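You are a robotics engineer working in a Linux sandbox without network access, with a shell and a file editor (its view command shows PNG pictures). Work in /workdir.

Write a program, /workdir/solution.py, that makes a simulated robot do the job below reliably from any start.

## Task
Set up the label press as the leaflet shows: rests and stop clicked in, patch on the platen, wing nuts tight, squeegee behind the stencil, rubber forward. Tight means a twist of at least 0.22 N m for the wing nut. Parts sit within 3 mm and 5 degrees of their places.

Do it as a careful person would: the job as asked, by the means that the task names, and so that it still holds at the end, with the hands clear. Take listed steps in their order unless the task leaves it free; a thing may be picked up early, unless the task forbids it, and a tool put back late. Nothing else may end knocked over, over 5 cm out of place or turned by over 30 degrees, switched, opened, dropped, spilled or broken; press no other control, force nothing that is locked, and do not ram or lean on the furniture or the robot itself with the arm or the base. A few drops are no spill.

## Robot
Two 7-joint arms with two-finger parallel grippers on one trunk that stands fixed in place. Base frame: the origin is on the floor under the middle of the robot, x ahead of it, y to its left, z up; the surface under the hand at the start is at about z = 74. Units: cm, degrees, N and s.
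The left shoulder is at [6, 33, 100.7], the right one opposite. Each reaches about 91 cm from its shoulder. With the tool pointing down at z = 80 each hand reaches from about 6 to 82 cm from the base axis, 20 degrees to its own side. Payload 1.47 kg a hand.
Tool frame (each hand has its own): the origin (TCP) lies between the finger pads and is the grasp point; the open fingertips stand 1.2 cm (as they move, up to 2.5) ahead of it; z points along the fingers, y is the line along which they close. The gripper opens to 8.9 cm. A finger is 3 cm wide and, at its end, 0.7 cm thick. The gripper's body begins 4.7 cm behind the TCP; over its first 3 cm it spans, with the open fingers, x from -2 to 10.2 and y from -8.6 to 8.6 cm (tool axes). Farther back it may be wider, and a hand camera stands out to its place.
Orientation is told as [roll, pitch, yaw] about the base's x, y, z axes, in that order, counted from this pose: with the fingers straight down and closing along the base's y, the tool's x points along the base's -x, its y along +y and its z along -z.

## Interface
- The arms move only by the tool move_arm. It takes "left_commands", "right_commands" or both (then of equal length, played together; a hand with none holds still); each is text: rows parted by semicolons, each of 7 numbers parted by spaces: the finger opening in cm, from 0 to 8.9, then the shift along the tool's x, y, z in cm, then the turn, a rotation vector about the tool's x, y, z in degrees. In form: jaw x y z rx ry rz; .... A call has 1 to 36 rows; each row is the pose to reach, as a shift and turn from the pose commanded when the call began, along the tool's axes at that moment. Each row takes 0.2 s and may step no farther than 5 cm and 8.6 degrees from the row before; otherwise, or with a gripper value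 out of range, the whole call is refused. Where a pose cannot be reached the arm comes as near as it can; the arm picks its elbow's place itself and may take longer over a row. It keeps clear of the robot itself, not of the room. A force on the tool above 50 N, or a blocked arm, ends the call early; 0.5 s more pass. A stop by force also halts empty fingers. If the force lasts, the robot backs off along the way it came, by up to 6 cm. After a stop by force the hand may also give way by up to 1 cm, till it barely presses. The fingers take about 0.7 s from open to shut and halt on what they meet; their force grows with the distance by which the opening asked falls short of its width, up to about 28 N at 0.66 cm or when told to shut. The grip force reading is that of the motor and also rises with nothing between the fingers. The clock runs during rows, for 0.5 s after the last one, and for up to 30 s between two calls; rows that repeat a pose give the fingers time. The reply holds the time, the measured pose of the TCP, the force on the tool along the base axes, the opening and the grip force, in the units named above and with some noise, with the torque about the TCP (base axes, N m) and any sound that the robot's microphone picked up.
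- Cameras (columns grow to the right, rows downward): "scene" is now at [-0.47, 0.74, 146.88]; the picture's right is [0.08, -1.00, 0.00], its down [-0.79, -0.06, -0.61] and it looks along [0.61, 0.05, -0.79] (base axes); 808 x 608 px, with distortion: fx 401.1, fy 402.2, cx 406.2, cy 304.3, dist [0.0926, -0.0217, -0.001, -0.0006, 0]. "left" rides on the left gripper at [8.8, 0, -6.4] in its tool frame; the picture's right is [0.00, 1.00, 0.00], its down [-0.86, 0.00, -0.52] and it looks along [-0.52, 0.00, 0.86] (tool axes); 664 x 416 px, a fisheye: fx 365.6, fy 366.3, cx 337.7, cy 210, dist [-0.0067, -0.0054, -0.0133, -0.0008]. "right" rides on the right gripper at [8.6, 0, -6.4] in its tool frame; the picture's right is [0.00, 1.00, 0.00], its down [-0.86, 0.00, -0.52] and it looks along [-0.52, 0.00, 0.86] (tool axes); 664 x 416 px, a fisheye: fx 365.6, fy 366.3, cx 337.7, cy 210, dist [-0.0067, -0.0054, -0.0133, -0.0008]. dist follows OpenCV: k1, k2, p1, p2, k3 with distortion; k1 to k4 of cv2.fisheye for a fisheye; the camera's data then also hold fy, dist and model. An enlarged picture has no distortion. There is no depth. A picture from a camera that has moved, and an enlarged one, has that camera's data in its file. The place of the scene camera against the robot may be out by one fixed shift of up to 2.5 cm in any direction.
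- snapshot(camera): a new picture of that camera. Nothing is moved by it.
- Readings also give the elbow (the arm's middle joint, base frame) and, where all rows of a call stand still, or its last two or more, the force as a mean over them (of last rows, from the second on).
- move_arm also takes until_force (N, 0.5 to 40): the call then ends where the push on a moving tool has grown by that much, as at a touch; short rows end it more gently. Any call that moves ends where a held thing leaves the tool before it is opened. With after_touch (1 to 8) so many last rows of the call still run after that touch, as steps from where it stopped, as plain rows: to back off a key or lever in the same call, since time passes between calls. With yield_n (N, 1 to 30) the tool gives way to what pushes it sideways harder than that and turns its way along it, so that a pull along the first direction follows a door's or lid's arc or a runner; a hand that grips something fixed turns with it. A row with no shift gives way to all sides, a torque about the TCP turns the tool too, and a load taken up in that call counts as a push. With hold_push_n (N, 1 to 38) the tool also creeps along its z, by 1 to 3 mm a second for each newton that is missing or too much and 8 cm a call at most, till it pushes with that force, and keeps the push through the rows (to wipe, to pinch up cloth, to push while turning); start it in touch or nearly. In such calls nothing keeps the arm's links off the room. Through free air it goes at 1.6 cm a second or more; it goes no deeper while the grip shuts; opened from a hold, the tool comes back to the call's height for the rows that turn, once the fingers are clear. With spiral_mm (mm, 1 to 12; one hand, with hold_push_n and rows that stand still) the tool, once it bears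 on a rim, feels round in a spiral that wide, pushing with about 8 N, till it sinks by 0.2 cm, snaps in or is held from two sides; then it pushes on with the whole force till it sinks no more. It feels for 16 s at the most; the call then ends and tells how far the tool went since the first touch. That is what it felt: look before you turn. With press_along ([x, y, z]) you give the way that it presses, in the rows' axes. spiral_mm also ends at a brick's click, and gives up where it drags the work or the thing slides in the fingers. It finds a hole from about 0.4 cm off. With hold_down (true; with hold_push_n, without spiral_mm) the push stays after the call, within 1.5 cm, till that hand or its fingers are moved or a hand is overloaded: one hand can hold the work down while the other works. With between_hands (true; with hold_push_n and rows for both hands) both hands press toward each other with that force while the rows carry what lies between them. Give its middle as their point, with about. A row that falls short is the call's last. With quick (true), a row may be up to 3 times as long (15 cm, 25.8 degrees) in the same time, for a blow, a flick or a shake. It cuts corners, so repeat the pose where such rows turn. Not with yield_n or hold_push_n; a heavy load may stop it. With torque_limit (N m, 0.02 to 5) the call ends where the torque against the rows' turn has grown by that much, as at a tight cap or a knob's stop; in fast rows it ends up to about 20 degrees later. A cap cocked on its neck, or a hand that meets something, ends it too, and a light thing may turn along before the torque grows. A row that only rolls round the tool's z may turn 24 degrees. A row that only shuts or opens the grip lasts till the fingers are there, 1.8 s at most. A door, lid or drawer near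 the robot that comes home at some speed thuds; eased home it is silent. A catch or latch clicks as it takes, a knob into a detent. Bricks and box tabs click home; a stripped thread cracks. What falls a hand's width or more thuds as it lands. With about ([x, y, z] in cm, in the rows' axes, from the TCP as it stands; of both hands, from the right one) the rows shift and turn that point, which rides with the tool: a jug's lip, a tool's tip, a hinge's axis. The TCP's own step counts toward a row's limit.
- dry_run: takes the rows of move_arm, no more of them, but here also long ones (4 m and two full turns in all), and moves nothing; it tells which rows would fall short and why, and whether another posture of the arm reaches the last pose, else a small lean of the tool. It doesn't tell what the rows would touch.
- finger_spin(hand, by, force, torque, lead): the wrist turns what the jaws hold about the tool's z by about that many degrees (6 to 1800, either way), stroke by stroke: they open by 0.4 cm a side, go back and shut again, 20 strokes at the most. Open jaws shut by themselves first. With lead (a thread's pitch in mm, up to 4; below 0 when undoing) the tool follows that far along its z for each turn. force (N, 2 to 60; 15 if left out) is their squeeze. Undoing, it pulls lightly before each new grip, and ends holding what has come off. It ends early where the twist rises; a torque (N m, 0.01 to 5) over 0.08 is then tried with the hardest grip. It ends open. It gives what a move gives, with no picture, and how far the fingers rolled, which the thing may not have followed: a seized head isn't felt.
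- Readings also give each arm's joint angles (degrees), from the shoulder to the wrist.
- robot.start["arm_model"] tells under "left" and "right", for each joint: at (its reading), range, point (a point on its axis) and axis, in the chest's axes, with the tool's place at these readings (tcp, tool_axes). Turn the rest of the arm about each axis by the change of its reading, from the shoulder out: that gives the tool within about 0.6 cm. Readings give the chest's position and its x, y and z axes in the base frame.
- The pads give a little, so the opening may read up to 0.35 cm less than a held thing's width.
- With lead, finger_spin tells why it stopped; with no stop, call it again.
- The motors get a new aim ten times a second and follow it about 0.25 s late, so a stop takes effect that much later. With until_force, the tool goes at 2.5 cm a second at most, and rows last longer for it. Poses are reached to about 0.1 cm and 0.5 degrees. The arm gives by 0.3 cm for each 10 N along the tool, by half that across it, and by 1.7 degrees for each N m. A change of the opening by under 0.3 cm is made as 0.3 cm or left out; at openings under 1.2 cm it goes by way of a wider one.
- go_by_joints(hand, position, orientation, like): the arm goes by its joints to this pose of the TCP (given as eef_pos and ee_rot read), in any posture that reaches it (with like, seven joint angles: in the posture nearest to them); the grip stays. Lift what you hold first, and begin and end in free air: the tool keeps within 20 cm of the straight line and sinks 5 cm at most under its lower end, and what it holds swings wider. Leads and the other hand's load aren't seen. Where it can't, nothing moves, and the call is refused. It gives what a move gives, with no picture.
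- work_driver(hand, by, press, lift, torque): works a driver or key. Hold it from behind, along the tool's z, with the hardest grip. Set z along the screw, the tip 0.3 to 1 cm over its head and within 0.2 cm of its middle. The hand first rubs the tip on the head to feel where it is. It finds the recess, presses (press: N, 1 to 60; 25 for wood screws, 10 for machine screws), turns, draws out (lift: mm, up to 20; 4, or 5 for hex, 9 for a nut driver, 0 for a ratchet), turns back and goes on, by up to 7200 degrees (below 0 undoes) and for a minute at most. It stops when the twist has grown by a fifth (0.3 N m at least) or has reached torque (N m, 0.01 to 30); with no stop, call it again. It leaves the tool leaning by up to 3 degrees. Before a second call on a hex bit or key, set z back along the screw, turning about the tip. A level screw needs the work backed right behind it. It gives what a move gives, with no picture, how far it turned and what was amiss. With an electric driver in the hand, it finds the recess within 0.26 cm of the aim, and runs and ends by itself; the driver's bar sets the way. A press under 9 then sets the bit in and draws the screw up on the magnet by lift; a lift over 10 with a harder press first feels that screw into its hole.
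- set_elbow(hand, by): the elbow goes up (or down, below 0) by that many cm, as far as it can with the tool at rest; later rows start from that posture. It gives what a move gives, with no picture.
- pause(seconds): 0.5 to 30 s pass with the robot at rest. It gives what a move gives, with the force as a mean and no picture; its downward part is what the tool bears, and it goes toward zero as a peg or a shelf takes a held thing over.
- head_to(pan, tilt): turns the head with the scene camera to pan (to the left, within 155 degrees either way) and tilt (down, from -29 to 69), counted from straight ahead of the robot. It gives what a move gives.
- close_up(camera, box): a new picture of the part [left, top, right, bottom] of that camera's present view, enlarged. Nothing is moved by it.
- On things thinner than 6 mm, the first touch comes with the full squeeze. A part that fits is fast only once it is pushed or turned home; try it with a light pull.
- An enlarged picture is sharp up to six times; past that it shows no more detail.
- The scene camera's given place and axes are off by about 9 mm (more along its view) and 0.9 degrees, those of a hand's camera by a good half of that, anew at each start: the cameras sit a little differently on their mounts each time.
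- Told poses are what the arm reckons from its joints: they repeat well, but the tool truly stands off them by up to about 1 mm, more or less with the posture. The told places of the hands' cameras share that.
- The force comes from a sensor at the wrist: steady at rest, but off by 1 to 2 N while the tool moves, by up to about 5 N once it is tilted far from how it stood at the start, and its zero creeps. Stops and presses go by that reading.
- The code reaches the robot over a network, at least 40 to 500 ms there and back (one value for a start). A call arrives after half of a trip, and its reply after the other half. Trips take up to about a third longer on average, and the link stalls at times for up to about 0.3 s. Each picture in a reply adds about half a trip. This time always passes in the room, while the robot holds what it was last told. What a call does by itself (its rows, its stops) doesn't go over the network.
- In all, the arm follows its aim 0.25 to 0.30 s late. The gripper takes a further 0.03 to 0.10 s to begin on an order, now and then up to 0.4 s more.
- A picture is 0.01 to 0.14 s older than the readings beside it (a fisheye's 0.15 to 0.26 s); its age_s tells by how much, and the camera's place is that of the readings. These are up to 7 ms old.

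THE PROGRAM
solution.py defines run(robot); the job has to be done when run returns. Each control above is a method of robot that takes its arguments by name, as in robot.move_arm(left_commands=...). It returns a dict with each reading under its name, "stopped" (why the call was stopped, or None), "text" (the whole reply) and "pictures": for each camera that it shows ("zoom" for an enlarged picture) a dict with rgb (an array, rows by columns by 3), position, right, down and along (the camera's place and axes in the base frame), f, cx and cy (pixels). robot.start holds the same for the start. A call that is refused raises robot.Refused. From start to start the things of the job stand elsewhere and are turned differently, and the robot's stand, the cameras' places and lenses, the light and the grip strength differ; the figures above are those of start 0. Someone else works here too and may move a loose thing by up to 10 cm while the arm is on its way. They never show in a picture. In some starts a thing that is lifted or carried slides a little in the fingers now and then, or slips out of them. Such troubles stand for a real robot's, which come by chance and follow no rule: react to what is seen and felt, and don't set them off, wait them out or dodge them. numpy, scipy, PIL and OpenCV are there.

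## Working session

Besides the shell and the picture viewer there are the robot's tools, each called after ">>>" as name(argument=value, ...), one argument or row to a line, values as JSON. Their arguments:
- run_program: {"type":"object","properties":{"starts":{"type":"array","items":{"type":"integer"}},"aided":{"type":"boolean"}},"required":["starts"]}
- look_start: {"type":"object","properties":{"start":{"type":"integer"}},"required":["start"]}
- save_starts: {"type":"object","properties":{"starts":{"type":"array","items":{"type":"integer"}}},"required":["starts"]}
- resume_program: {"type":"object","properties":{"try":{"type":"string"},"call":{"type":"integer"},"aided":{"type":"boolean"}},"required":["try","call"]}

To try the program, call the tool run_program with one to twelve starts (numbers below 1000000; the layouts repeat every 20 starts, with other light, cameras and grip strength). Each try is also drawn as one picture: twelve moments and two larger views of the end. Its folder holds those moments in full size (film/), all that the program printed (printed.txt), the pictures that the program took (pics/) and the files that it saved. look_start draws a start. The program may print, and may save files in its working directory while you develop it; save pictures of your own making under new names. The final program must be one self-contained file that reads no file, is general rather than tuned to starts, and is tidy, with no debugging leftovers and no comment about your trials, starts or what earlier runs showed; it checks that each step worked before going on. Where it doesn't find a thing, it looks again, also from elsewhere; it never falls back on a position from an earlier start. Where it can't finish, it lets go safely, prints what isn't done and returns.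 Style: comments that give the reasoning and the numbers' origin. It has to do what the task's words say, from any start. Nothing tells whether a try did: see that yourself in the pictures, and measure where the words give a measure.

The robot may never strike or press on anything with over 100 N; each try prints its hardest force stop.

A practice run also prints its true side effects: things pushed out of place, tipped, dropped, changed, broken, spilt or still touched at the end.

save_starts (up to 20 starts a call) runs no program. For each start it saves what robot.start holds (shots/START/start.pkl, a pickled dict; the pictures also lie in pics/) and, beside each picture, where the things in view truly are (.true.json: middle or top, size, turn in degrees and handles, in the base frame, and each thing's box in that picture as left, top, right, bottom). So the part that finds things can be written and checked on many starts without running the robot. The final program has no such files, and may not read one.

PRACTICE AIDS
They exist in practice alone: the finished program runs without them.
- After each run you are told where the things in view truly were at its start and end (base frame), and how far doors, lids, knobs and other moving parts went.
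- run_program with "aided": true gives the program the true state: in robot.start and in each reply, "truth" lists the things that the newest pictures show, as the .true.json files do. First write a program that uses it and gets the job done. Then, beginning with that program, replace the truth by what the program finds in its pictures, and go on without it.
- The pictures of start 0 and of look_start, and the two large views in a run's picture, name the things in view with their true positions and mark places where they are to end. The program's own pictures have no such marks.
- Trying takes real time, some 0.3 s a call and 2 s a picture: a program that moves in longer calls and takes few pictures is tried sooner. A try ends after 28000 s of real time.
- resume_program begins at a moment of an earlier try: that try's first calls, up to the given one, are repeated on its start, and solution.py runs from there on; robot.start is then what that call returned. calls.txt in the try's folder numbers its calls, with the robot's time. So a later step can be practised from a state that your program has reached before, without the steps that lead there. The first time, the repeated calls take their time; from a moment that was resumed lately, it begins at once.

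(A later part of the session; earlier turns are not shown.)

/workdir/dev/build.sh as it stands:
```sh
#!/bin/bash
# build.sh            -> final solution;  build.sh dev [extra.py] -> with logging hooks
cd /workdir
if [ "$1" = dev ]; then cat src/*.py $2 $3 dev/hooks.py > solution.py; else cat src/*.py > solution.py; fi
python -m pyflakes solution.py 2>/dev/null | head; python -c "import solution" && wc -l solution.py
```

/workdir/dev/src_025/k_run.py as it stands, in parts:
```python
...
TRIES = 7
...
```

>>> run_program(
  starts=[700,701,702,703,704,705,706,707,708,709],
)

```text
start 700: the program ran to its end; ended at 1377 s after 771 calls; force stops 0; side effects: none; picture: runs/026_start700/film.png
truly, at the start (base frame, cm): white platen middle [53.9, 43.0, 75.1], turned -72.0 degrees; black patch middle [52.9, -27.0, 75.8], turned -96.0 degrees; orange spacer middle [56.9, -35.4, 74.4], turned -55.0 degrees; orange spacer middle [61.9, -26.4, 74.4], turned 126.0 degrees; violet label screen middle [74.9, 44.9, 74.9], turned 59.0 degrees; clamp bar middle [43.1, 30.1, 74.5], turned 66.0 degrees; label squeegee middle [43.2, -19.9, 74.8], turned 70.0 degrees; red screen rest middle [71.1, -16.7, 76.6], turned -107.0 degrees; red screen rest middle [69.6, -21.5, 76.6], turned -107.0 degrees; yellow side stop middle [68.2, -26.3, 77.4], turned -107.0 degrees; wing nut middle [58.5, -8.3, 75.1], turned -117.0 degrees; wing nut middle [52.3, -9.1, 75.1], turned -124.0 degrees; patch rest middle [52.9, -27.0, 74.8], turned -96.0 degrees; blue hinge plate middle [69.1, 10.0, 79.3], turned to 70.0 degrees (shut 0.0, open 70.0); stop holder middle [69.6, -21.5, 75.0], turned -107.0 degrees
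truly, at the end (base frame, cm): white platen middle [54.5, 10.0, 76.9], turned -90.0 degrees; black patch middle [54.6, 9.9, 77.8], turned -90.0 degrees; orange spacer middle [65.6, 15.5, 77.9], turned -35.0 degrees; orange spacer middle [65.6, 4.6, 77.9], turned 153.0 degrees; violet label screen middle [57.7, 9.9, 79.2], turned -90.0 degrees; clamp bar middle [65.6, 10.1, 80.6], turned -90.0 degrees; label squeegee middle [60.4, 10.1, 79.3], turned 90.0 degrees; red screen rest middle [48.8, 17.0, 76.4], turned -68.0 degrees; red screen rest middle [48.8, 3.0, 76.4], turned -72.0 degrees; yellow side stop middle [60.0, -1.0, 77.2], turned -96.0 degrees; wing nut middle [65.6, 4.5, 82.2], turned 10.0 degrees; wing nut middle [65.6, 15.5, 82.2], turned 21.0 degrees; patch rest middle [52.9, -27.0, 74.8], turned -96.0 degrees
truly, parts that move: blue hinge plate turns from 0 (shut) to 70 (open) degrees: 70 at the start, -0 to 70 on the way, -0 at the end
The press is set up.

start 701: the program ran to its end; ended at 1729 s after 947 calls; force stops 0; side effects: none; picture: runs/026_start701/film.png
truly, at the start (base frame, cm): white platen middle [41.5, 46.8, 75.1], turned -92.0 degrees; black patch middle [49.7, -26.3, 75.8], turned -99.0 degrees; orange spacer middle [37.5, -0.5, 74.4], turned 72.0 degrees; orange spacer middle [37.1, 5.8, 74.4], turned -52.0 degrees; violet label screen middle [64.8, 45.2, 74.9], turned 86.0 degrees; clamp bar middle [34.9, 22.8, 74.5], turned 104.0 degrees; label squeegee middle [45.9, -7.6, 74.8], turned 60.0 degrees; red screen rest middle [62.9, -8.1, 76.6], turned -94.0 degrees; red screen rest middle [62.5, -13.1, 76.6], turned -94.0 degrees; yellow side stop middle [62.2, -18.1, 77.4], turned -94.0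 degrees; wing nut middle [55.9, -6.9, 74.9], turned 178.0 degrees; wing nut middle [51.7, -17.5, 75.1], turned -91.0 degrees; blue hinge plate middle [64.1, 15.0, 79.3], turned to 70.0 degrees (shut 0.0, open 70.0); patch rest middle [49.7, -26.3, 74.8], turned -99.0 degrees; stop holder middle [62.5, -13.1, 75.0], turned -94.0 degrees
truly, at the end (base frame, cm): white platen middle [49.5, 15.0, 76.9], turned 90.0 degrees; black patch middle [49.6, 15.0, 77.8], turned -90.0 degrees; orange spacer middle [60.6, 20.5, 77.9], turned 106.0 degrees; orange spacer middle [60.6, 9.5, 77.9], turned -54.0 degrees; violet label screen middle [52.6, 15.1, 79.2], turned -90.0 degrees; clamp bar middle [60.6, 15.1, 80.6], turned 90.0 degrees; label squeegee middle [45.9, -7.6, 74.8], turned 60.0 degrees; red screen rest middle [43.8, 22.0, 76.4], turned -95.0 degrees; red screen rest middle [43.8, 8.0, 76.4], turned -55.0 degrees; yellow side stop middle [55.0, 4.0, 77.2], turned -66.0 degrees; wing nut middle [55.9, -6.9, 74.9], turned 178.0 degrees; wing nut middle [51.7, -17.5, 75.1], turned -91.0 degrees; patch rest middle [49.7, -26.3, 74.8], turned -99.0 degrees
truly, parts that move: blue hinge plate turns from 0 (shut) to 70 (open) degrees: 70 at the start, -0 to 70 on the way, -0 at the end
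put a spacer on the left stud: the fingers shut to 1.63 cm where the spacer was
put the clamp bar on the studs: the bar doesn't show at its place
put the clamp bar on the studs: the bar doesn't show at its place
put the clamp bar on the studs: the bar doesn't show at its place
put the clamp bar on the studs: the bar doesn't show at its place
put the clamp bar on the studs: the bar doesn't show at its place
put the clamp bar on the studs: the bar doesn't show at its place
put the clamp bar on the studs: the bar doesn't show at its place
Not done: put the clamp bar on the studs; tighten a wing nut on the right stud; tighten a wing nut on the left stud; lay the squeegee behind the stencil; take the hands clear

start 702: the program ran to its end; ended at 1548 s after 823 calls; force stops 0; side effects: none; picture: runs/026_start702/film.png
truly, at the start (base frame, cm): white platen middle [32.8, 36.1, 75.1], turned -97.0 degrees; black patch middle [47.2, -31.2, 75.8], turned -69.0 degrees; orange spacer middle [25.3, 20.9, 74.4], turned -82.0 degrees; orange spacer middle [28.6, -22.2, 74.4], turned 22.0 degrees; violet label screen middle [49.9, 42.0, 74.9], turned 177.0 degrees; clamp bar middle [23.7, 46.4, 74.5], turned -92.0 degrees; label squeegee middle [33.2, -11.3, 74.8], turned -81.0 degrees; red screen rest middle [60.2, -9.8, 76.6], turned -97.0 degrees; red screen rest middle [59.6, -14.8, 76.6], turned -97.0 degrees; yellow side stop middle [59.0, -19.8, 77.4], turned -97.0 degrees; wing nut middle [45.3, -7.3, 75.1], turned -90.0 degrees; wing nut middle [51.0, -10.3, 74.9], turned -49.0 degrees; blue hinge plate middle [54.1, 10.0, 79.3], turned to 70.0 degrees (shut 0.0, open 70.0); patch rest middle [47.2, -31.2, 74.8], turned -69.0 degrees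; press leaflet middle [76.3, 16.7, 87.3], turned -87.0 degrees; stop holder middle [59.6, -14.8, 75.0], turned -97.0 degrees
truly, at the end (base frame, cm): white platen middle [39.6, 10.0, 76.9], turned 90.0 degrees; black patch middle [39.6, 10.0, 77.8], turned 90.0 degrees; orange spacer middle [50.6, 4.5, 77.9], turned -111.0 degrees; orange spacer middle [50.7, 15.5, 77.9], turned 55.0 degrees; violet label screen middle [42.6, 9.9, 79.2], turned -90.0 degrees; clamp bar middle [50.7, 9.9, 80.6], turned 90.0 degrees; label squeegee middle [45.5, 10.0, 79.3], turned 90.0 degrees; red screen rest middle [33.8, 17.0, 76.4], turned -90.0 degrees; red screen rest middle [33.8, 3.0, 76.4], turned -65.0 degrees; yellow side stop middle [45.0, -1.0, 77.2], turned -95.0 degrees; wing nut middle [50.6, 4.5, 82.2], turned 66.0 degrees; wing nut middle [50.6, 15.5, 82.2], turned 15.0 degrees; patch rest middle [47.3, -31.1, 74.8], turned -69.0 degrees
truly, parts that move: blue hinge plate turns from 0 (shut) to 70 (open) degrees: 70 at the start, -0 to 70 on the way, -0 at the end
The press is set up.

start 703: the program ran to its end; ended at 1565 s after 808 calls; force stops 0; side effects: none; picture: runs/026_start703/film.png
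truly, at the start (base frame, cm): white platen middle [42.1, 33.9, 75.1], turned -97.0 degrees; black patch middle [40.6, -35.2, 75.8], turned -80.0 degrees; orange spacer middle [68.2, -7.4, 74.4], turned -88.0 degrees; orange spacer middle [30.9, -7.5, 74.4], turned 157.0 degrees; violet label screen middle [59.4, 41.0, 74.9], turned 4.0 degrees; clamp bar middle [33.1, 33.1, 74.5], turned 75.0 degrees; label squeegee middle [35.2, -22.7, 74.8], turned -119.0 degrees; red screen rest middle [55.0, -15.9, 76.6], turned -57.0 degrees; red screen rest middle [57.7, -20.1, 76.6], turned -57.0 degrees; yellow side stop middle [60.5, -24.3, 77.4], turned -57.0 degrees; wing nut middle [46.9, -13.4, 74.9], turned -155.0 degrees; wing nut middle [44.4, -22.3, 75.1], turned -81.0 degrees; patch rest middle [40.6, -35.2, 74.8], turned -80.0 degrees; stop holder middle [57.7, -20.1, 75.0], turned -57.0 degrees; blue hinge plate middle [59.1, 5.0, 79.3], turned to 70.0 degrees (shut 0.0, open 70.0)
truly, at the end (base frame, cm): white platen middle [44.6, 5.0, 76.9], turned -90.0 degrees; black patch middle [44.5, 4.9, 77.8], turned 90.0 degrees; orange spacer middle [55.6, -0.5, 77.9], turned -92.0 degrees; orange spacer middle [55.7, 10.5, 77.9], turned -177.0 degrees; violet label screen middle [47.7, 5.0, 79.2], turned -90.0 degrees; clamp bar middle [55.7, 5.0, 80.6], turned -90.0 degrees; label squeegee middle [50.4, 5.0, 79.3], turned 90.0 degrees; red screen rest middle [38.8, 12.0, 76.4], turned -3.0 degrees; red screen rest middle [38.8, -2.0, 76.4], turned -48.0 degrees; yellow side stop middle [50.0, -6.0, 77.2], turned -25.0 degrees; wing nut middle [55.6, 10.5, 82.2], turned 80.0 degrees; wing nut middle [55.6, -0.5, 82.2], turned 71.0 degrees; patch rest middle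 [40.6, -35.2, 74.8], turned -80.0 degrees; stop holder middle [57.7, -20.1, 75.0], turned -57.0 degrees
truly, parts that move: blue hinge plate turns from 0 (shut) to 70 (open) degrees: 70 at the start, -0 to 70 on the way, -0 at the end
put the platen on its pins: the platen slipped out of the fingers
The press is set up.

start 704: the program ran to its end; ended at 1750 s after 903 calls; force stops 0; side effects: none; picture: runs/026_start704/film.png
truly, at the start (base frame, cm): white platen middle [42.0, 34.6, 75.1], turned -89.0 degrees; black patch middle [42.4, -37.8, 75.8], turned -71.0 degrees; orange spacer middle [30.6, -9.3, 74.4], turned 124.0 degrees; orange spacer middle [64.1, -5.2, 74.4], turned 4.0 degrees; violet label screen middle [57.0, 38.8, 74.9], turned 94.0 degrees; clamp bar middle [31.7, 22.0, 74.5], turned 66.0 degrees; label squeegee middle [39.6, -21.6, 74.8], turned 98.0 degrees; red screen rest middle [55.2, -27.2, 76.6], turned -91.0 degrees; red screen rest middle [55.1, -32.2, 76.6], turned -91.0 degrees; yellow side stop middle [55.0, -37.2, 77.4], turned -91.0 degrees; wing nut middle [58.5, -20.1, 75.1], turned -67.0 degrees; wing nut middle [49.6, -31.0, 75.1], turned -92.0 degrees; patch rest middle [42.4, -37.8, 74.8], turned -71.0 degrees; stop holder middle [55.1, -32.2, 75.0], turned -91.0 degrees; blue hinge plate middle [59.1, 0.0, 79.3], turned to 70.0 degrees (shut 0.0, open 70.0)
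truly, at the end (base frame, cm): white platen middle [44.5, 0.0, 76.9], turned 90.0 degrees; black patch middle [44.7, 0.0, 77.8], turned 90.0 degrees; orange spacer middle [55.6, 5.5, 77.9], turned 95.0 degrees; violet label screen middle [47.7, -0.1, 79.2], turned -90.0 degrees; clamp bar middle [55.6, 0.0, 80.6], turned -90.0 degrees; label squeegee middle [50.5, 0.1, 79.3], turned 90.0 degrees; red screen rest middle [38.8, 7.0, 76.4], turned -25.0 degrees; red screen rest middle [38.8, -7.0, 76.4], turned -68.0 degrees; yellow side stop middle [50.0, -11.0, 77.2], turned -66.0 degrees; wing nut middle [55.6, -5.5, 82.2], turned 69.0 degrees; wing nut middle [55.6, 5.5, 82.2], turned 75.0 degrees; patch rest middle [42.4, -37.8, 74.8], turned -71.0 degrees; stop holder middle [55.1, -32.2, 75.0], turned -91.0 degrees
truly, parts that move: blue hinge plate turns from 0 (shut) to 70 (open) degrees: 70 at the start, 0 to 70 on the way, -0 at the end
put a spacer on the right stud: the right hand did not get to [56. -5. 87.]: stopped in row 5 (right hand): the held thing left the tool; the commanded pose is now the measured one
put a spacer on the right stud: the right hand did not get to [56. -5. 87.]: stopped in row 5 (right hand): the held thing left the tool; the commanded pose is now the measured one
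put the screen on the studs: the left hand did not get to [55.  0. 87.]: stopped in row 5 (left hand): the held thing left the tool; the commanded pose is now the measured one
lay the squeegee behind the stencil: the fingers shut to 3.4 cm where the squeegee was
The press is set up.

start 705: the program ran to its end; ended at 1508 s after 854 calls; force stops 0; side effects: none; picture: runs/026_start705/film.png
truly, at the start (base frame, cm): white platen middle [39.3, 34.3, 75.1], turned -76.0 degrees; black patch middle [34.8, -35.2, 75.8], turned -108.0 degrees; orange spacer middle [56.4, -9.3, 74.4], turned 157.0 degrees; orange spacer middle [25.4, 6.8, 74.4], turned -101.0 degrees; violet label screen middle [57.6, 30.1, 74.9], turned -79.0 degrees; clamp bar middle [29.9, 31.3, 74.5], turned 88.0 degrees; label squeegee middle [35.4, -19.3, 74.8], turned 91.0 degrees; red screen rest middle [53.2, -21.0, 76.6], turned -84.0 degrees; red screen rest middle [53.7, -25.9, 76.6], turned -84.0 degrees; yellow side stop middle [54.2, -30.9, 77.4], turned -84.0 degrees; wing nut middle [48.7, -14.6, 74.9], turned -161.0 degrees; wing nut middle [45.4, -22.8, 75.1], turned -54.0 degrees; blue hinge plate middle [54.1, 5.0, 79.3], turned to 70.0 degrees (shut 0.0, open 70.0); stop holder middle [53.7, -25.9, 75.0], turned -84.0 degrees; patch rest middle [34.8, -35.2, 74.8], turned -108.0 degrees; press leaflet middle [72.2, -8.0, 87.3], turned -82.0 degrees
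truly, at the end (base frame, cm): white platen middle [39.5, 5.0, 76.9], turned 90.0 degrees; black patch middle [39.5, 4.9, 77.8], turned -90.0 degrees; orange spacer middle [50.6, -0.4, 77.9], turned 93.0 degrees; orange spacer middle [50.6, 10.5, 77.9], turned -73.0 degrees; violet label screen middle [42.7, 5.0, 79.2], turned -90.0 degrees; clamp bar middle [50.6, 5.0, 80.6], turned 90.0 degrees; label squeegee middle [45.4, 5.0, 79.3], turned 90.0 degrees; red screen rest middle [33.8, 12.0, 76.4], turned -49.0 degrees; red screen rest middle [33.8, -2.0, 76.4], turned -18.0 degrees; yellow side stop middle [45.0, -6.0, 77.2], turned -52.0 degrees; wing nut middle [50.6, 10.5, 82.2], turned -93.0 degrees; wing nut middle [50.6, -0.5, 82.2], turned 77.0 degrees; patch rest middle [34.8, -35.2, 74.8], turned -108.0 degrees; stop holder middle [53.7, -26.0, 75.0], turned -84.0 degrees
truly, parts that move: blue hinge plate turns from 0 (shut) to 70 (open) degrees: 70 at the start, -0 to 70 on the way, -0 at the end
put the platen on its pins: the platen did not come up
lay the squeegee behind the stencil: the squeegee doesn't show at its place
The press is set up.

start 706: the program ran to its end; ended at 1674 s after 811 calls; force stops 0; side effects: none; picture: runs/026_start706/film.png
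truly, at the start (base frame, cm): white platen middle [42.6, 31.3, 75.1], turned -58.0 degrees; black patch middle [53.0, -35.7, 75.8], turned -95.0 degrees; orange spacer middle [31.0, -3.2, 74.4], turned 116.0 degrees; orange spacer middle [31.1, 4.0, 74.4], turned -39.0 degrees; violet label screen middle [65.8, 37.4, 74.9], turned -49.0 degrees; clamp bar middle [30.0, 16.4, 74.5], turned 77.0 degrees; label squeegee middle [36.6, -27.8, 74.8], turned 75.0 degrees; red screen rest middle [59.0, -13.9, 76.6], turned -86.0 degrees; red screen rest middle [59.3, -18.9, 76.6], turned -86.0 degrees; yellow side stop middle [59.7, -23.9, 77.4], turned -86.0 degrees; wing nut middle [50.2, -17.0, 75.1], turned -96.0 degrees; wing nut middle [51.4, -25.6, 74.9], turned -150.0 degrees; blue hinge plate middle [59.1, 5.0, 79.3], turned to 70.0 degrees (shut 0.0, open 70.0); press leaflet middle [73.6, -0.5, 87.3], turned -91.0 degrees; stop holder middle [59.3, -18.9, 75.0], turned -86.0 degrees; patch rest middle [53.0, -35.7, 74.8], turned -95.0 degrees
truly, at the end (base frame, cm): white platen middle [44.5, 5.0, 76.9], turned -90.0 degrees; black patch middle [44.5, 5.0, 77.8], turned -90.0 degrees; orange spacer middle [55.6, 10.5, 77.9], turned 111.0 degrees; orange spacer middle [55.6, -0.5, 77.9], turned -9.0 degrees; violet label screen middle [47.7, 4.8, 79.2], turned -90.0 degrees; clamp bar middle [55.7, 4.9, 80.6], turned 90.0 degrees; label squeegee middle [50.5, 5.1, 79.3], turned 90.0 degrees; red screen rest middle [38.8, 12.0, 76.4], turned -55.0 degrees; red screen rest middle [38.8, -2.0, 76.4], turned -71.0 degrees; yellow side stop middle [50.0, -6.0, 77.2], turned -66.0 degrees; wing nut middle [55.6, -0.5, 82.2], turned 69.0 degrees; wing nut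 middle [55.6, 10.5, 82.2], turned -102.0 degrees; patch rest middle [53.0, -35.7, 74.8], turned -95.0 degrees
truly, parts that move: blue hinge plate turns from 0 (shut) to 70 (open) degrees: 70 at the start, -0 to 70 on the way, -0 at the end
put a spacer on the right stud: the fingers shut to 1.63 cm where the spacer was
lay the squeegee behind the stencil: the squeegee doesn't show at its place
The press is set up.

start 707: the program ran to its end; ended at 1735 s after 933 calls; force stops 0; side effects: none; picture: runs/026_start707/film.png
truly, at the start (base frame, cm): white platen middle [35.2, 29.8, 75.1], turned -113.0 degrees; black patch middle [39.0, -33.0, 75.8], turned -73.0 degrees; orange spacer middle [58.2, -19.4, 74.4], turned -96.0 degrees; orange spacer middle [25.7, -15.3, 74.4], turned 49.0 degrees; violet label screen middle [56.2, 32.6, 74.9], turned -72.0 degrees; clamp bar middle [24.1, 33.6, 74.5], turned -96.0 degrees; label squeegee middle [27.3, -25.6, 74.8], turned -133.0 degrees; red screen rest middle [52.7, -20.1, 76.6], turned -93.0 degrees; red screen rest middle [52.5, -25.1, 76.6], turned -93.0 degrees; yellow side stop middle [52.2, -30.1, 77.4], turned -93.0 degrees; wing nut middle [53.4, -13.6, 75.1], turned -120.0 degrees; wing nut middle [37.3, -15.6, 74.9], turned 98.0 degrees; blue hinge plate middle [54.1, 5.0, 79.3], turned to 70.0 degrees (shut 0.0, open 70.0); patch rest middle [39.0, -33.0, 74.8], turned -73.0 degrees; press leaflet middle [71.6, -2.7, 87.3], turned -89.0 degrees; stop holder middle [52.5, -25.1, 75.0], turned -93.0 degrees
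truly, at the end (base frame, cm): white platen middle [39.5, 5.0, 76.9], turned 90.0 degrees; black patch middle [39.4, 5.1, 77.8], turned -90.0 degrees; orange spacer middle [50.6, -0.5, 77.9], turned 137.0 degrees; orange spacer middle [50.6, 10.6, 77.9], turned 51.0 degrees; violet label screen middle [42.7, 5.0, 79.2], turned -90.0 degrees; clamp bar middle [50.7, 5.0, 80.6], turned -90.0 degrees; label squeegee middle [45.4, 5.0, 79.3], turned 90.0 degrees; red screen rest middle [33.8, 12.0, 76.4], turned -54.0 degrees; red screen rest middle [33.8, -2.0, 76.4], turned -39.0 degrees; yellow side stop middle [45.0, -6.0, 77.2], turned -69.0 degrees; wing nut middle [50.6, -0.5, 82.2], turned 63.0 degrees; wing nut middle [50.6, 10.5, 82.2], turned 144.0 degrees; patch rest middle [39.0, -33.0, 74.8], turned -73.0 degrees; stop holder middle [52.5, -25.1, 75.0], turned -93.0 degrees
truly, parts that move: blue hinge plate turns from 0 (shut) to 70 (open) degrees: 70 at the start, -0 to 70 on the way, -0 at the end
lay the patch on the platen: the right hand did not get to [39.  5. 82.]: stopped in row 19 (right hand): the held thing left the tool; the commanded pose is now the measured one
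put the clamp bar on the studs: the fingers met something on their way round the bar
lay the squeegee behind the stencil: the squeegee slipped out of the fingers
The press is set up.

start 708: the program ran to its end; ended at 1565 s after 916 calls; force stops 0; side effects: none; picture: runs/026_start708/film.png
truly, at the start (base frame, cm): white platen middle [40.2, 29.3, 75.1], turned -89.0 degrees; black patch middle [43.4, -41.2, 75.8], turned -66.0 degrees; orange spacer middle [58.6, -36.1, 74.4], turned -5.0 degrees; orange spacer middle [66.7, -13.6, 74.4], turned -45.0 degrees; violet label screen middle [55.2, 26.6, 74.9], turned -178.0 degrees; clamp bar middle [33.7, 26.8, 74.5], turned -90.0 degrees; label squeegee middle [41.7, -26.6, 74.8], turned 55.0 degrees; red screen rest middle [54.7, -18.8, 76.6], turned -55.0 degrees; red screen rest middle [57.5, -22.9, 76.6], turned -55.0 degrees; yellow side stop middle [60.4, -27.0, 77.4], turned -55.0 degrees; wing nut middle [46.5, -16.8, 75.1], turned -90.0 degrees; wing nut middle [48.8, -26.1, 75.1], turned -90.0 degrees; stop holder middle [57.5, -22.9, 75.0], turned -55.0 degrees; patch rest middle [43.4, -41.2, 74.8], turned -66.0 degrees; blue hinge plate middle [59.1, 0.0, 79.3], turned to 70.0 degrees (shut 0.0, open 70.0)
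truly, at the end (base frame, cm): white platen middle [44.5, -0.1, 76.9], turned -90.0 degrees; black patch middle [44.5, 0.1, 77.8], turned 90.0 degrees; orange spacer middle [55.5, 5.4, 77.9], turned 53.0 degrees; orange spacer middle [55.6, -5.5, 77.9], turned -71.0 degrees; violet label screen middle [47.6, -0.1, 79.2], turned -90.0 degrees; clamp bar middle [55.6, 0.1, 80.6], turned -90.0 degrees; label squeegee middle [41.7, -26.6, 74.8], turned 55.0 degrees; red screen rest middle [38.8, 7.0, 76.4], turned -2.0 degrees; red screen rest middle [38.8, -7.0, 76.4], turned -28.0 degrees; yellow side stop middle [50.0, -11.0, 77.2], turned -37.0 degrees; wing nut middle [46.5, -16.8, 75.1], turned -90.0 degrees; wing nut middle [48.8, -26.1, 75.1], turned -90.0 degrees; patch rest middle [43.4, -41.2, 74.8], turned -66.0 degrees; stop holder middle [57.5, -22.9, 75.0], turned -55.0 degrees
truly, parts that move: blue hinge plate turns from 0 (shut) to 70 (open) degrees: 70 at the start, -0 to 70 on the way, -0 at the end
put a spacer on the left stud: the fingers shut to 1.64 cm where the spacer was
put the clamp bar on the studs: the bar doesn't show at its place
put the clamp bar on the studs: the bar doesn't show at its place
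put the clamp bar on the studs: the bar doesn't show at its place
put the clamp bar on the studs: the bar doesn't show at its place
put the clamp bar on the studs: the bar doesn't show at its place
put the clamp bar on the studs: the bar doesn't show at its place
put the clamp bar on the studs: the bar doesn't show at its place
Not done: put the clamp bar on the studs; tighten a wing nut on the right stud; tighten a wing nut on the left stud; lay the squeegee behind the stencil; take the hands clear

start 709: the program ran to its end; ended at 1446 s after 822 calls; force stops 0; side effects: none; picture: runs/026_start709/film.png
truly, at the start (base frame, cm): white platen middle [38.9, 30.2, 75.1], turned -91.0 degrees; black patch middle [42.2, -28.1, 75.8], turned -90.0 degrees; orange spacer middle [74.6, -22.0, 74.4], turned 90.0 degrees; orange spacer middle [43.9, -42.5, 74.4], turned 74.0 degrees; violet label screen middle [57.2, 34.1, 74.9], turned 101.0 degrees; clamp bar middle [31.1, 32.1, 74.5], turned -90.0 degrees; label squeegee middle [36.2, -16.4, 74.8], turned 108.0 degrees; red screen rest middle [67.4, -8.2, 76.6], turned -124.0 degrees; red screen rest middle [64.6, -12.3, 76.6], turned -124.0 degrees; yellow side stop middle [61.8, -16.5, 77.4], turned -124.0 degrees; wing nut middle [53.5, -17.0, 74.9], turned -135.0 degrees; wing nut middle [53.4, -26.5, 75.1], turned -63.0 degrees; blue hinge plate middle [59.1, 5.0, 79.3], turned to 70.0 degrees (shut 0.0, open 70.0); patch rest middle [42.2, -28.1, 74.8], turned -90.0 degrees; stop holder middle [64.6, -12.3, 75.0], turned -124.0 degrees
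truly, at the end (base frame, cm): white platen middle [44.5, 5.0, 76.9], turned 90.0 degrees; black patch middle [44.6, 4.9, 77.8], turned -90.0 degrees; orange spacer middle [55.6, 10.5, 77.9], turned 102.0 degrees; violet label screen middle [47.7, 4.9, 79.2], turned -90.0 degrees; clamp bar middle [55.7, 4.9, 80.6], turned -90.0 degrees; label squeegee middle [50.5, 5.0, 79.3], turned 90.0 degrees; red screen rest middle [38.8, 12.0, 76.4], turned -99.0 degrees; red screen rest middle [38.8, -2.0, 76.4], turned -106.0 degrees; yellow side stop middle [50.0, -6.0, 77.2], turned -117.0 degrees; wing nut middle [55.6, 10.5, 82.2], turned 68.0 degrees; wing nut middle [55.6, -0.5, 82.2], turned 61.0 degrees; patch rest middle [42.2, -28.1, 74.8], turned -90.0 degrees
truly, parts that move: blue hinge plate turns from 0 (shut) to 70 (open) degrees: 70 at the start, -0 to 70 on the way, -0 at the end
put the platen on its pins: the fingers met something on their way round the platen
The press is set up.
```

```bash
cd /workdir; cp solution.py dev/solution_026.py
ls runs/026_start701 runs/026_start701/pics | head -20; ls runs/026_start701/pics | wc -l; ls runs/026_start701/pics | grep png | tail -60 | tr '\n' ' '; echo; ls runs/026_start708/pics | grep png | tail -60 | tr '\n' ' '; cat dev/mont.py
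```

```text
runs/026_start701:
calls.txt
film
film.png
pics
printed.txt
solution.py

runs/026_start701/pics:
000_left.json
000_left.png
000_right.json
000_right.png
000_scene.json
000_scene.png
008_zoom.json
008_zoom.png
014_zoom.json
014_zoom.png
019_zoom.json
318
674_zoom.png 678_zoom.png 683_zoom.png 688_zoom.png 694_zoom.png 701_zoom.png 709_zoom.png 714_zoom.png 718_zoom.png 723_zoom.png 729_zoom.png 733_zoom.png 739_zoom.png 745_zoom.png 749_zoom.png 754_zoom.png 759_zoom.png 765_zoom.png 771_zoom.png 779_zoom.png 784_zoom.png 788_zoom.png 793_zoom.png 799_zoom.png 803_zoom.png 808_zoom.png 814_zoom.png 819_zoom.png 824_zoom.png 829_zoom.png 835_zoom.png 841_zoom.png 850_zoom.png 855_zoom.png 860_zoom.png 865_zoom.png 871_zoom.png 875_zoom.png 880_zoom.png 886_zoom.png 890_zoom.png 895_zoom.png 901_zoom.png 908_zoom.png 914_zoom.png 921_zoom.png 926_zoom.png 930_zoom.png 935_zoom.png 941_zoom.png 945_zoom.png 951_zoom.png 957_zoom.png 961_zoom.png 966_zoom.png 971_zoom.png 977_zoom.png 983_zoom.png 991_zoom.png 997_zoom.png 
646_zoom.png 651_zoom.png 659_zoom.png 665_zoom.png 672_zoom.png 678_zoom.png 682_zoom.png 687_zoom.png 693_zoom.png 697_zoom.png 702_zoom.png 708_zoom.png 712_zoom.png 718_zoom.png 723_zoom.png 729_zoom.png 735_zoom.png 745_zoom.png 750_zoom.png 754_zoom.png 759_zoom.png 765_zoom.png 769_zoom.png 774_zoom.png 780_zoom.png 785_zoom.png 790_zoom.png 795_zoom.png 801_zoom.png 807_zoom.png 815_zoom.png 820_zoom.png 825_zoom.png 830_zoom.png 836_zoom.png 840_zoom.png 845_zoom.png 851_zoom.png 855_zoom.png 860_zoom.png 866_zoom.png 874_zoom.png 880_zoom.png 890_zoom.png 895_zoom.png 899_zoom.png 904_zoom.png 910_zoom.png 915_zoom.png 920_zoom.png 926_zoom.png 930_zoom.png 935_zoom.png 940_zoom.png 946_zoom.png 952_zoom.png 960_zoom.png 965_zoom.png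 969_zoom.png 974_zoom.png import sys,glob
from PIL import Image
def mont(fs,out='/tmp/m0.png',cols=4,size=480):
    ims=[Image.open(f).convert('RGB') if isinstance(f,str) else Image.fromarray(f) for f in fs]
    ims=[i.resize((size,int(size*i.height/i.width)),Image.LANCZOS) if i.width!=size else i for i in ims]
    h=max(i.height for i in ims); rows=(len(ims)+cols-1)//cols
    W=Image.new('RGB',(cols*size,rows*h))
    for j,i in enumerate(ims): W.paste(i,((j%cols)*size,(j//cols)*h))
    W.save(out)
if __name__=='__main__':
    mont(sys.argv[3:],cols=int(sys.argv[1]),size=int(sys.argv[2]))
```

View /workdir/runs/026_start701/film.png

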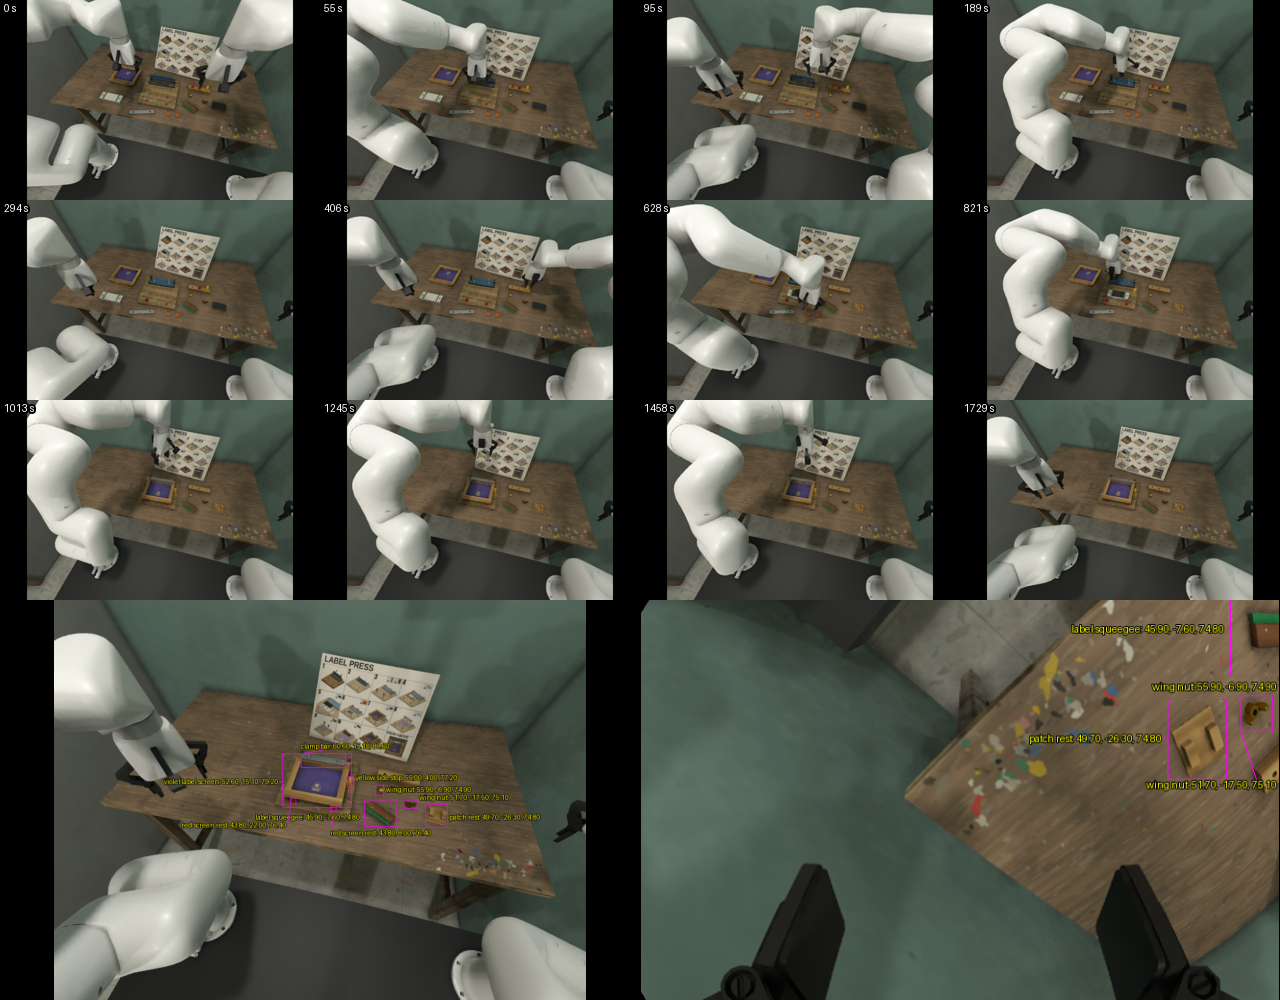

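```bash
cd /workdir; P=runs/026_start701/pics; Q=runs/026_start708/pics; python dev/mont.py 4 400 $P/977_zoom.png $P/983_zoom.png $P/991_zoom.png $P/997_zoom.png $Q/952_zoom.png $Q/960_zoom.png $Q/965_zoom.png $Q/969_zoom.png; cat > dev/x10.py <<'E'

# ===== experiment: stop after the bar =====
STEPS = STEPS[:11]; TRIES = 2
E
dev/build.sh dev dev/x10.py
```

```text
2098 solution.py
```

View /tmp/m0.png

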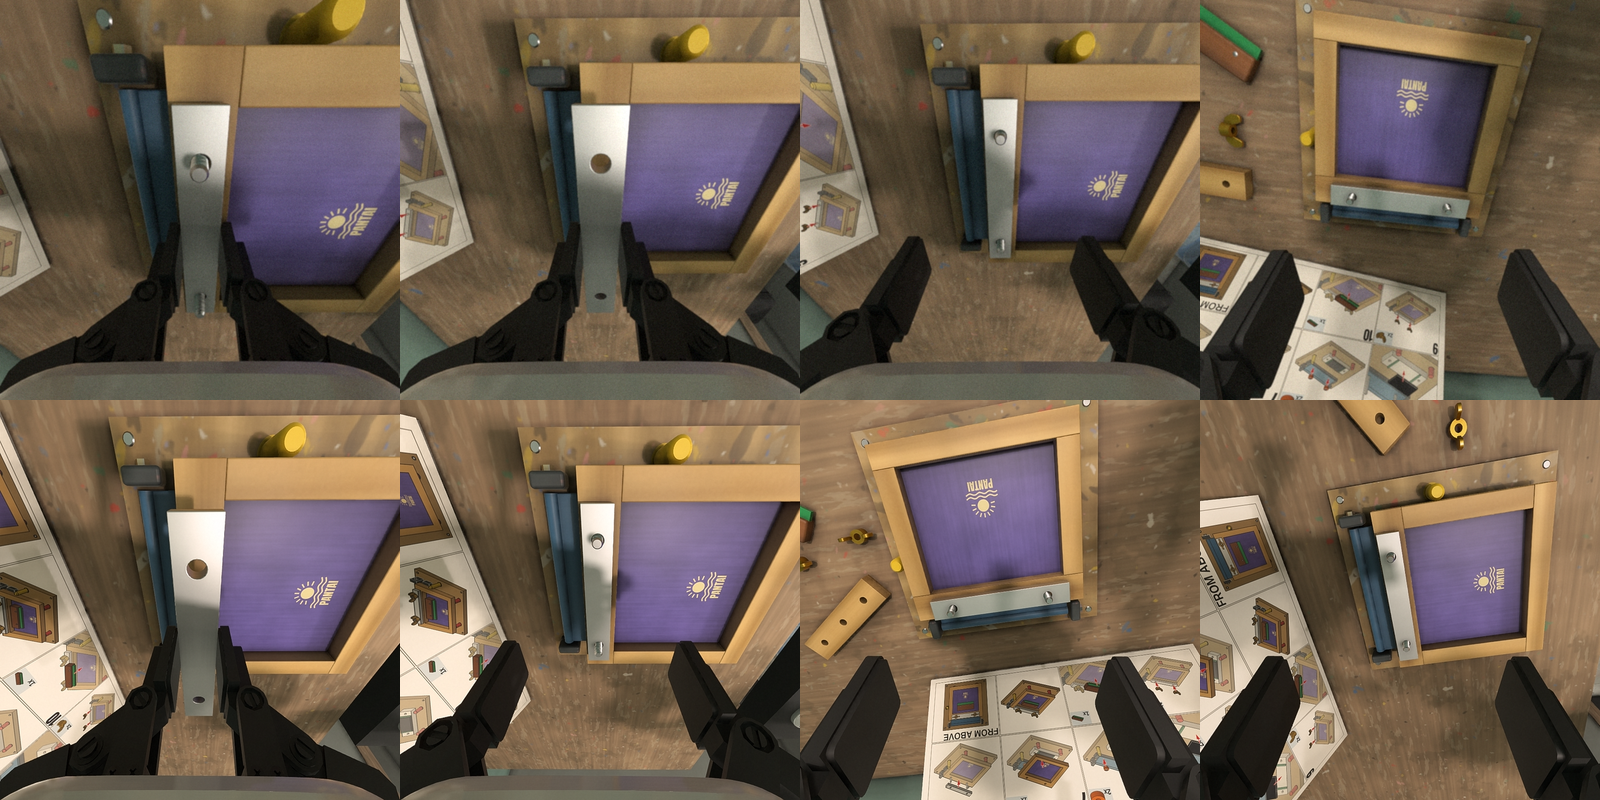

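>>> run_program(
  starts=[701,708],
  aided=true,
)

```text
start 701: the program ran to its end; ended at 1044 s after 569 calls; force stops 0; side effects: none; picture: runs/027_start701/film.png
truly, at the start (base frame, cm): white platen middle [41.5, 46.8, 75.1], turned -92.0 degrees; black patch middle [49.7, -26.3, 75.8], turned -99.0 degrees; orange spacer middle [37.5, -0.5, 74.4], turned 72.0 degrees; orange spacer middle [37.1, 5.8, 74.4], turned -52.0 degrees; violet label screen middle [64.8, 45.2, 74.9], turned 86.0 degrees; clamp bar middle [34.9, 22.8, 74.5], turned 104.0 degrees; label squeegee middle [45.9, -7.6, 74.8], turned 60.0 degrees; red screen rest middle [62.9, -8.1, 76.6], turned -94.0 degrees; red screen rest middle [62.5, -13.1, 76.6], turned -94.0 degrees; yellow side stop middle [62.2, -18.1, 77.4], turned -94.0 degrees; wing nut middle [55.9, -6.9, 74.9], turned 178.0 degrees; wing nut middle [51.7, -17.5, 75.1], turned -91.0 degrees; blue hinge plate middle [64.1, 15.0, 79.3], turned to 70.0 degrees (shut 0.0, open 70.0); patch rest middle [49.7, -26.3, 74.8], turned -99.0 degrees; stop holder middle [62.5, -13.1, 75.0], turned -94.0 degrees
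truly, at the end (base frame, cm): white platen middle [49.5, 15.0, 76.9], turned 90.0 degrees; black patch middle [49.6, 15.0, 77.8], turned -90.0 degrees; orange spacer middle [60.5, 20.5, 77.9], turned 129.0 degrees; orange spacer middle [60.6, 9.5, 77.9], turned -54.0 degrees; violet label screen middle [52.6, 15.0, 79.2], turned -90.0 degrees; clamp bar middle [60.6, 15.0, 80.6], turned 90.0 degrees; label squeegee middle [45.9, -7.6, 74.8], turned 60.0 degrees; red screen rest middle [43.8, 22.0, 76.4], turned -85.0 degrees; red screen rest middle [43.8, 8.0, 76.4], turned -56.0 degrees; yellow side stop middle [55.0, 4.0, 77.2], turned -83.0 degrees; wing nut middle [55.9, -6.9, 74.9], turned 178.0 degrees; wing nut middle [51.7, -17.5, 75.1], turned -91.0 degrees; patch rest middle [49.7, -26.3, 74.8], turned -99.0 degrees
truly, parts that move: blue hinge plate turns from 0 (shut) to 70 (open) degrees: 70 at the start, -0 to 70 on the way, -0 at the end
put the clamp bar on the studs: the bar doesn't show at its place
put the clamp bar on the studs: the bar doesn't show at its place
Not done: put the clamp bar on the studs

start 708: the program ran to its end; ended at 953 s after 544 calls; force stops 0; side effects: none; picture: runs/027_start708/film.png
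truly, at the start (base frame, cm): white platen middle [40.2, 29.3, 75.1], turned -89.0 degrees; black patch middle [43.4, -41.2, 75.8], turned -66.0 degrees; orange spacer middle [58.6, -36.1, 74.4], turned -5.0 degrees; orange spacer middle [66.7, -13.6, 74.4], turned -45.0 degrees; violet label screen middle [55.2, 26.6, 74.9], turned -178.0 degrees; clamp bar middle [33.7, 26.8, 74.5], turned -90.0 degrees; label squeegee middle [41.7, -26.6, 74.8], turned 55.0 degrees; red screen rest middle [54.7, -18.8, 76.6], turned -55.0 degrees; red screen rest middle [57.5, -22.9, 76.6], turned -55.0 degrees; yellow side stop middle [60.4, -27.0, 77.4], turned -55.0 degrees; wing nut middle [46.5, -16.8, 75.1], turned -90.0 degrees; wing nut middle [48.8, -26.1, 75.1], turned -90.0 degrees; stop holder middle [57.5, -22.9, 75.0], turned -55.0 degrees; patch rest middle [43.4, -41.2, 74.8], turned -66.0 degrees; blue hinge plate middle [59.1, 0.0, 79.3], turned to 70.0 degrees (shut 0.0, open 70.0)
truly, at the end (base frame, cm): white platen middle [44.5, 0.1, 76.9], turned -90.0 degrees; black patch middle [44.6, 0.1, 77.8], turned 90.0 degrees; orange spacer middle [55.6, 5.6, 77.9], turned 22.0 degrees; orange spacer middle [55.6, -5.6, 77.9], turned -82.0 degrees; violet label screen middle [47.7, 0.0, 79.2], turned -90.0 degrees; clamp bar middle [55.6, 0.0, 80.6], turned -89.0 degrees; label squeegee middle [41.7, -26.6, 74.8], turned 55.0 degrees; red screen rest middle [38.8, 7.0, 76.4], turned -5.0 degrees; red screen rest middle [38.8, -7.0, 76.4], turned -36.0 degrees; yellow side stop middle [50.0, -11.0, 77.2], turned -20.0 degrees; wing nut middle [46.5, -16.8, 75.1], turned -90.0 degrees; wing nut middle [48.8, -26.1, 75.1], turned -90.0 degrees; patch rest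 middle [43.4, -41.2, 74.8], turned -66.0 degrees; stop holder middle [57.5, -22.9, 75.0], turned -55.0 degrees
truly, parts that move: blue hinge plate turns from 0 (shut) to 70 (open) degrees: 70 at the start, 0 to 70 on the way, -0 at the end
put the clamp bar on the studs: the bar doesn't show at its place
put the clamp bar on the studs: the bar doesn't show at its place
Not done: put the clamp bar on the studs
```

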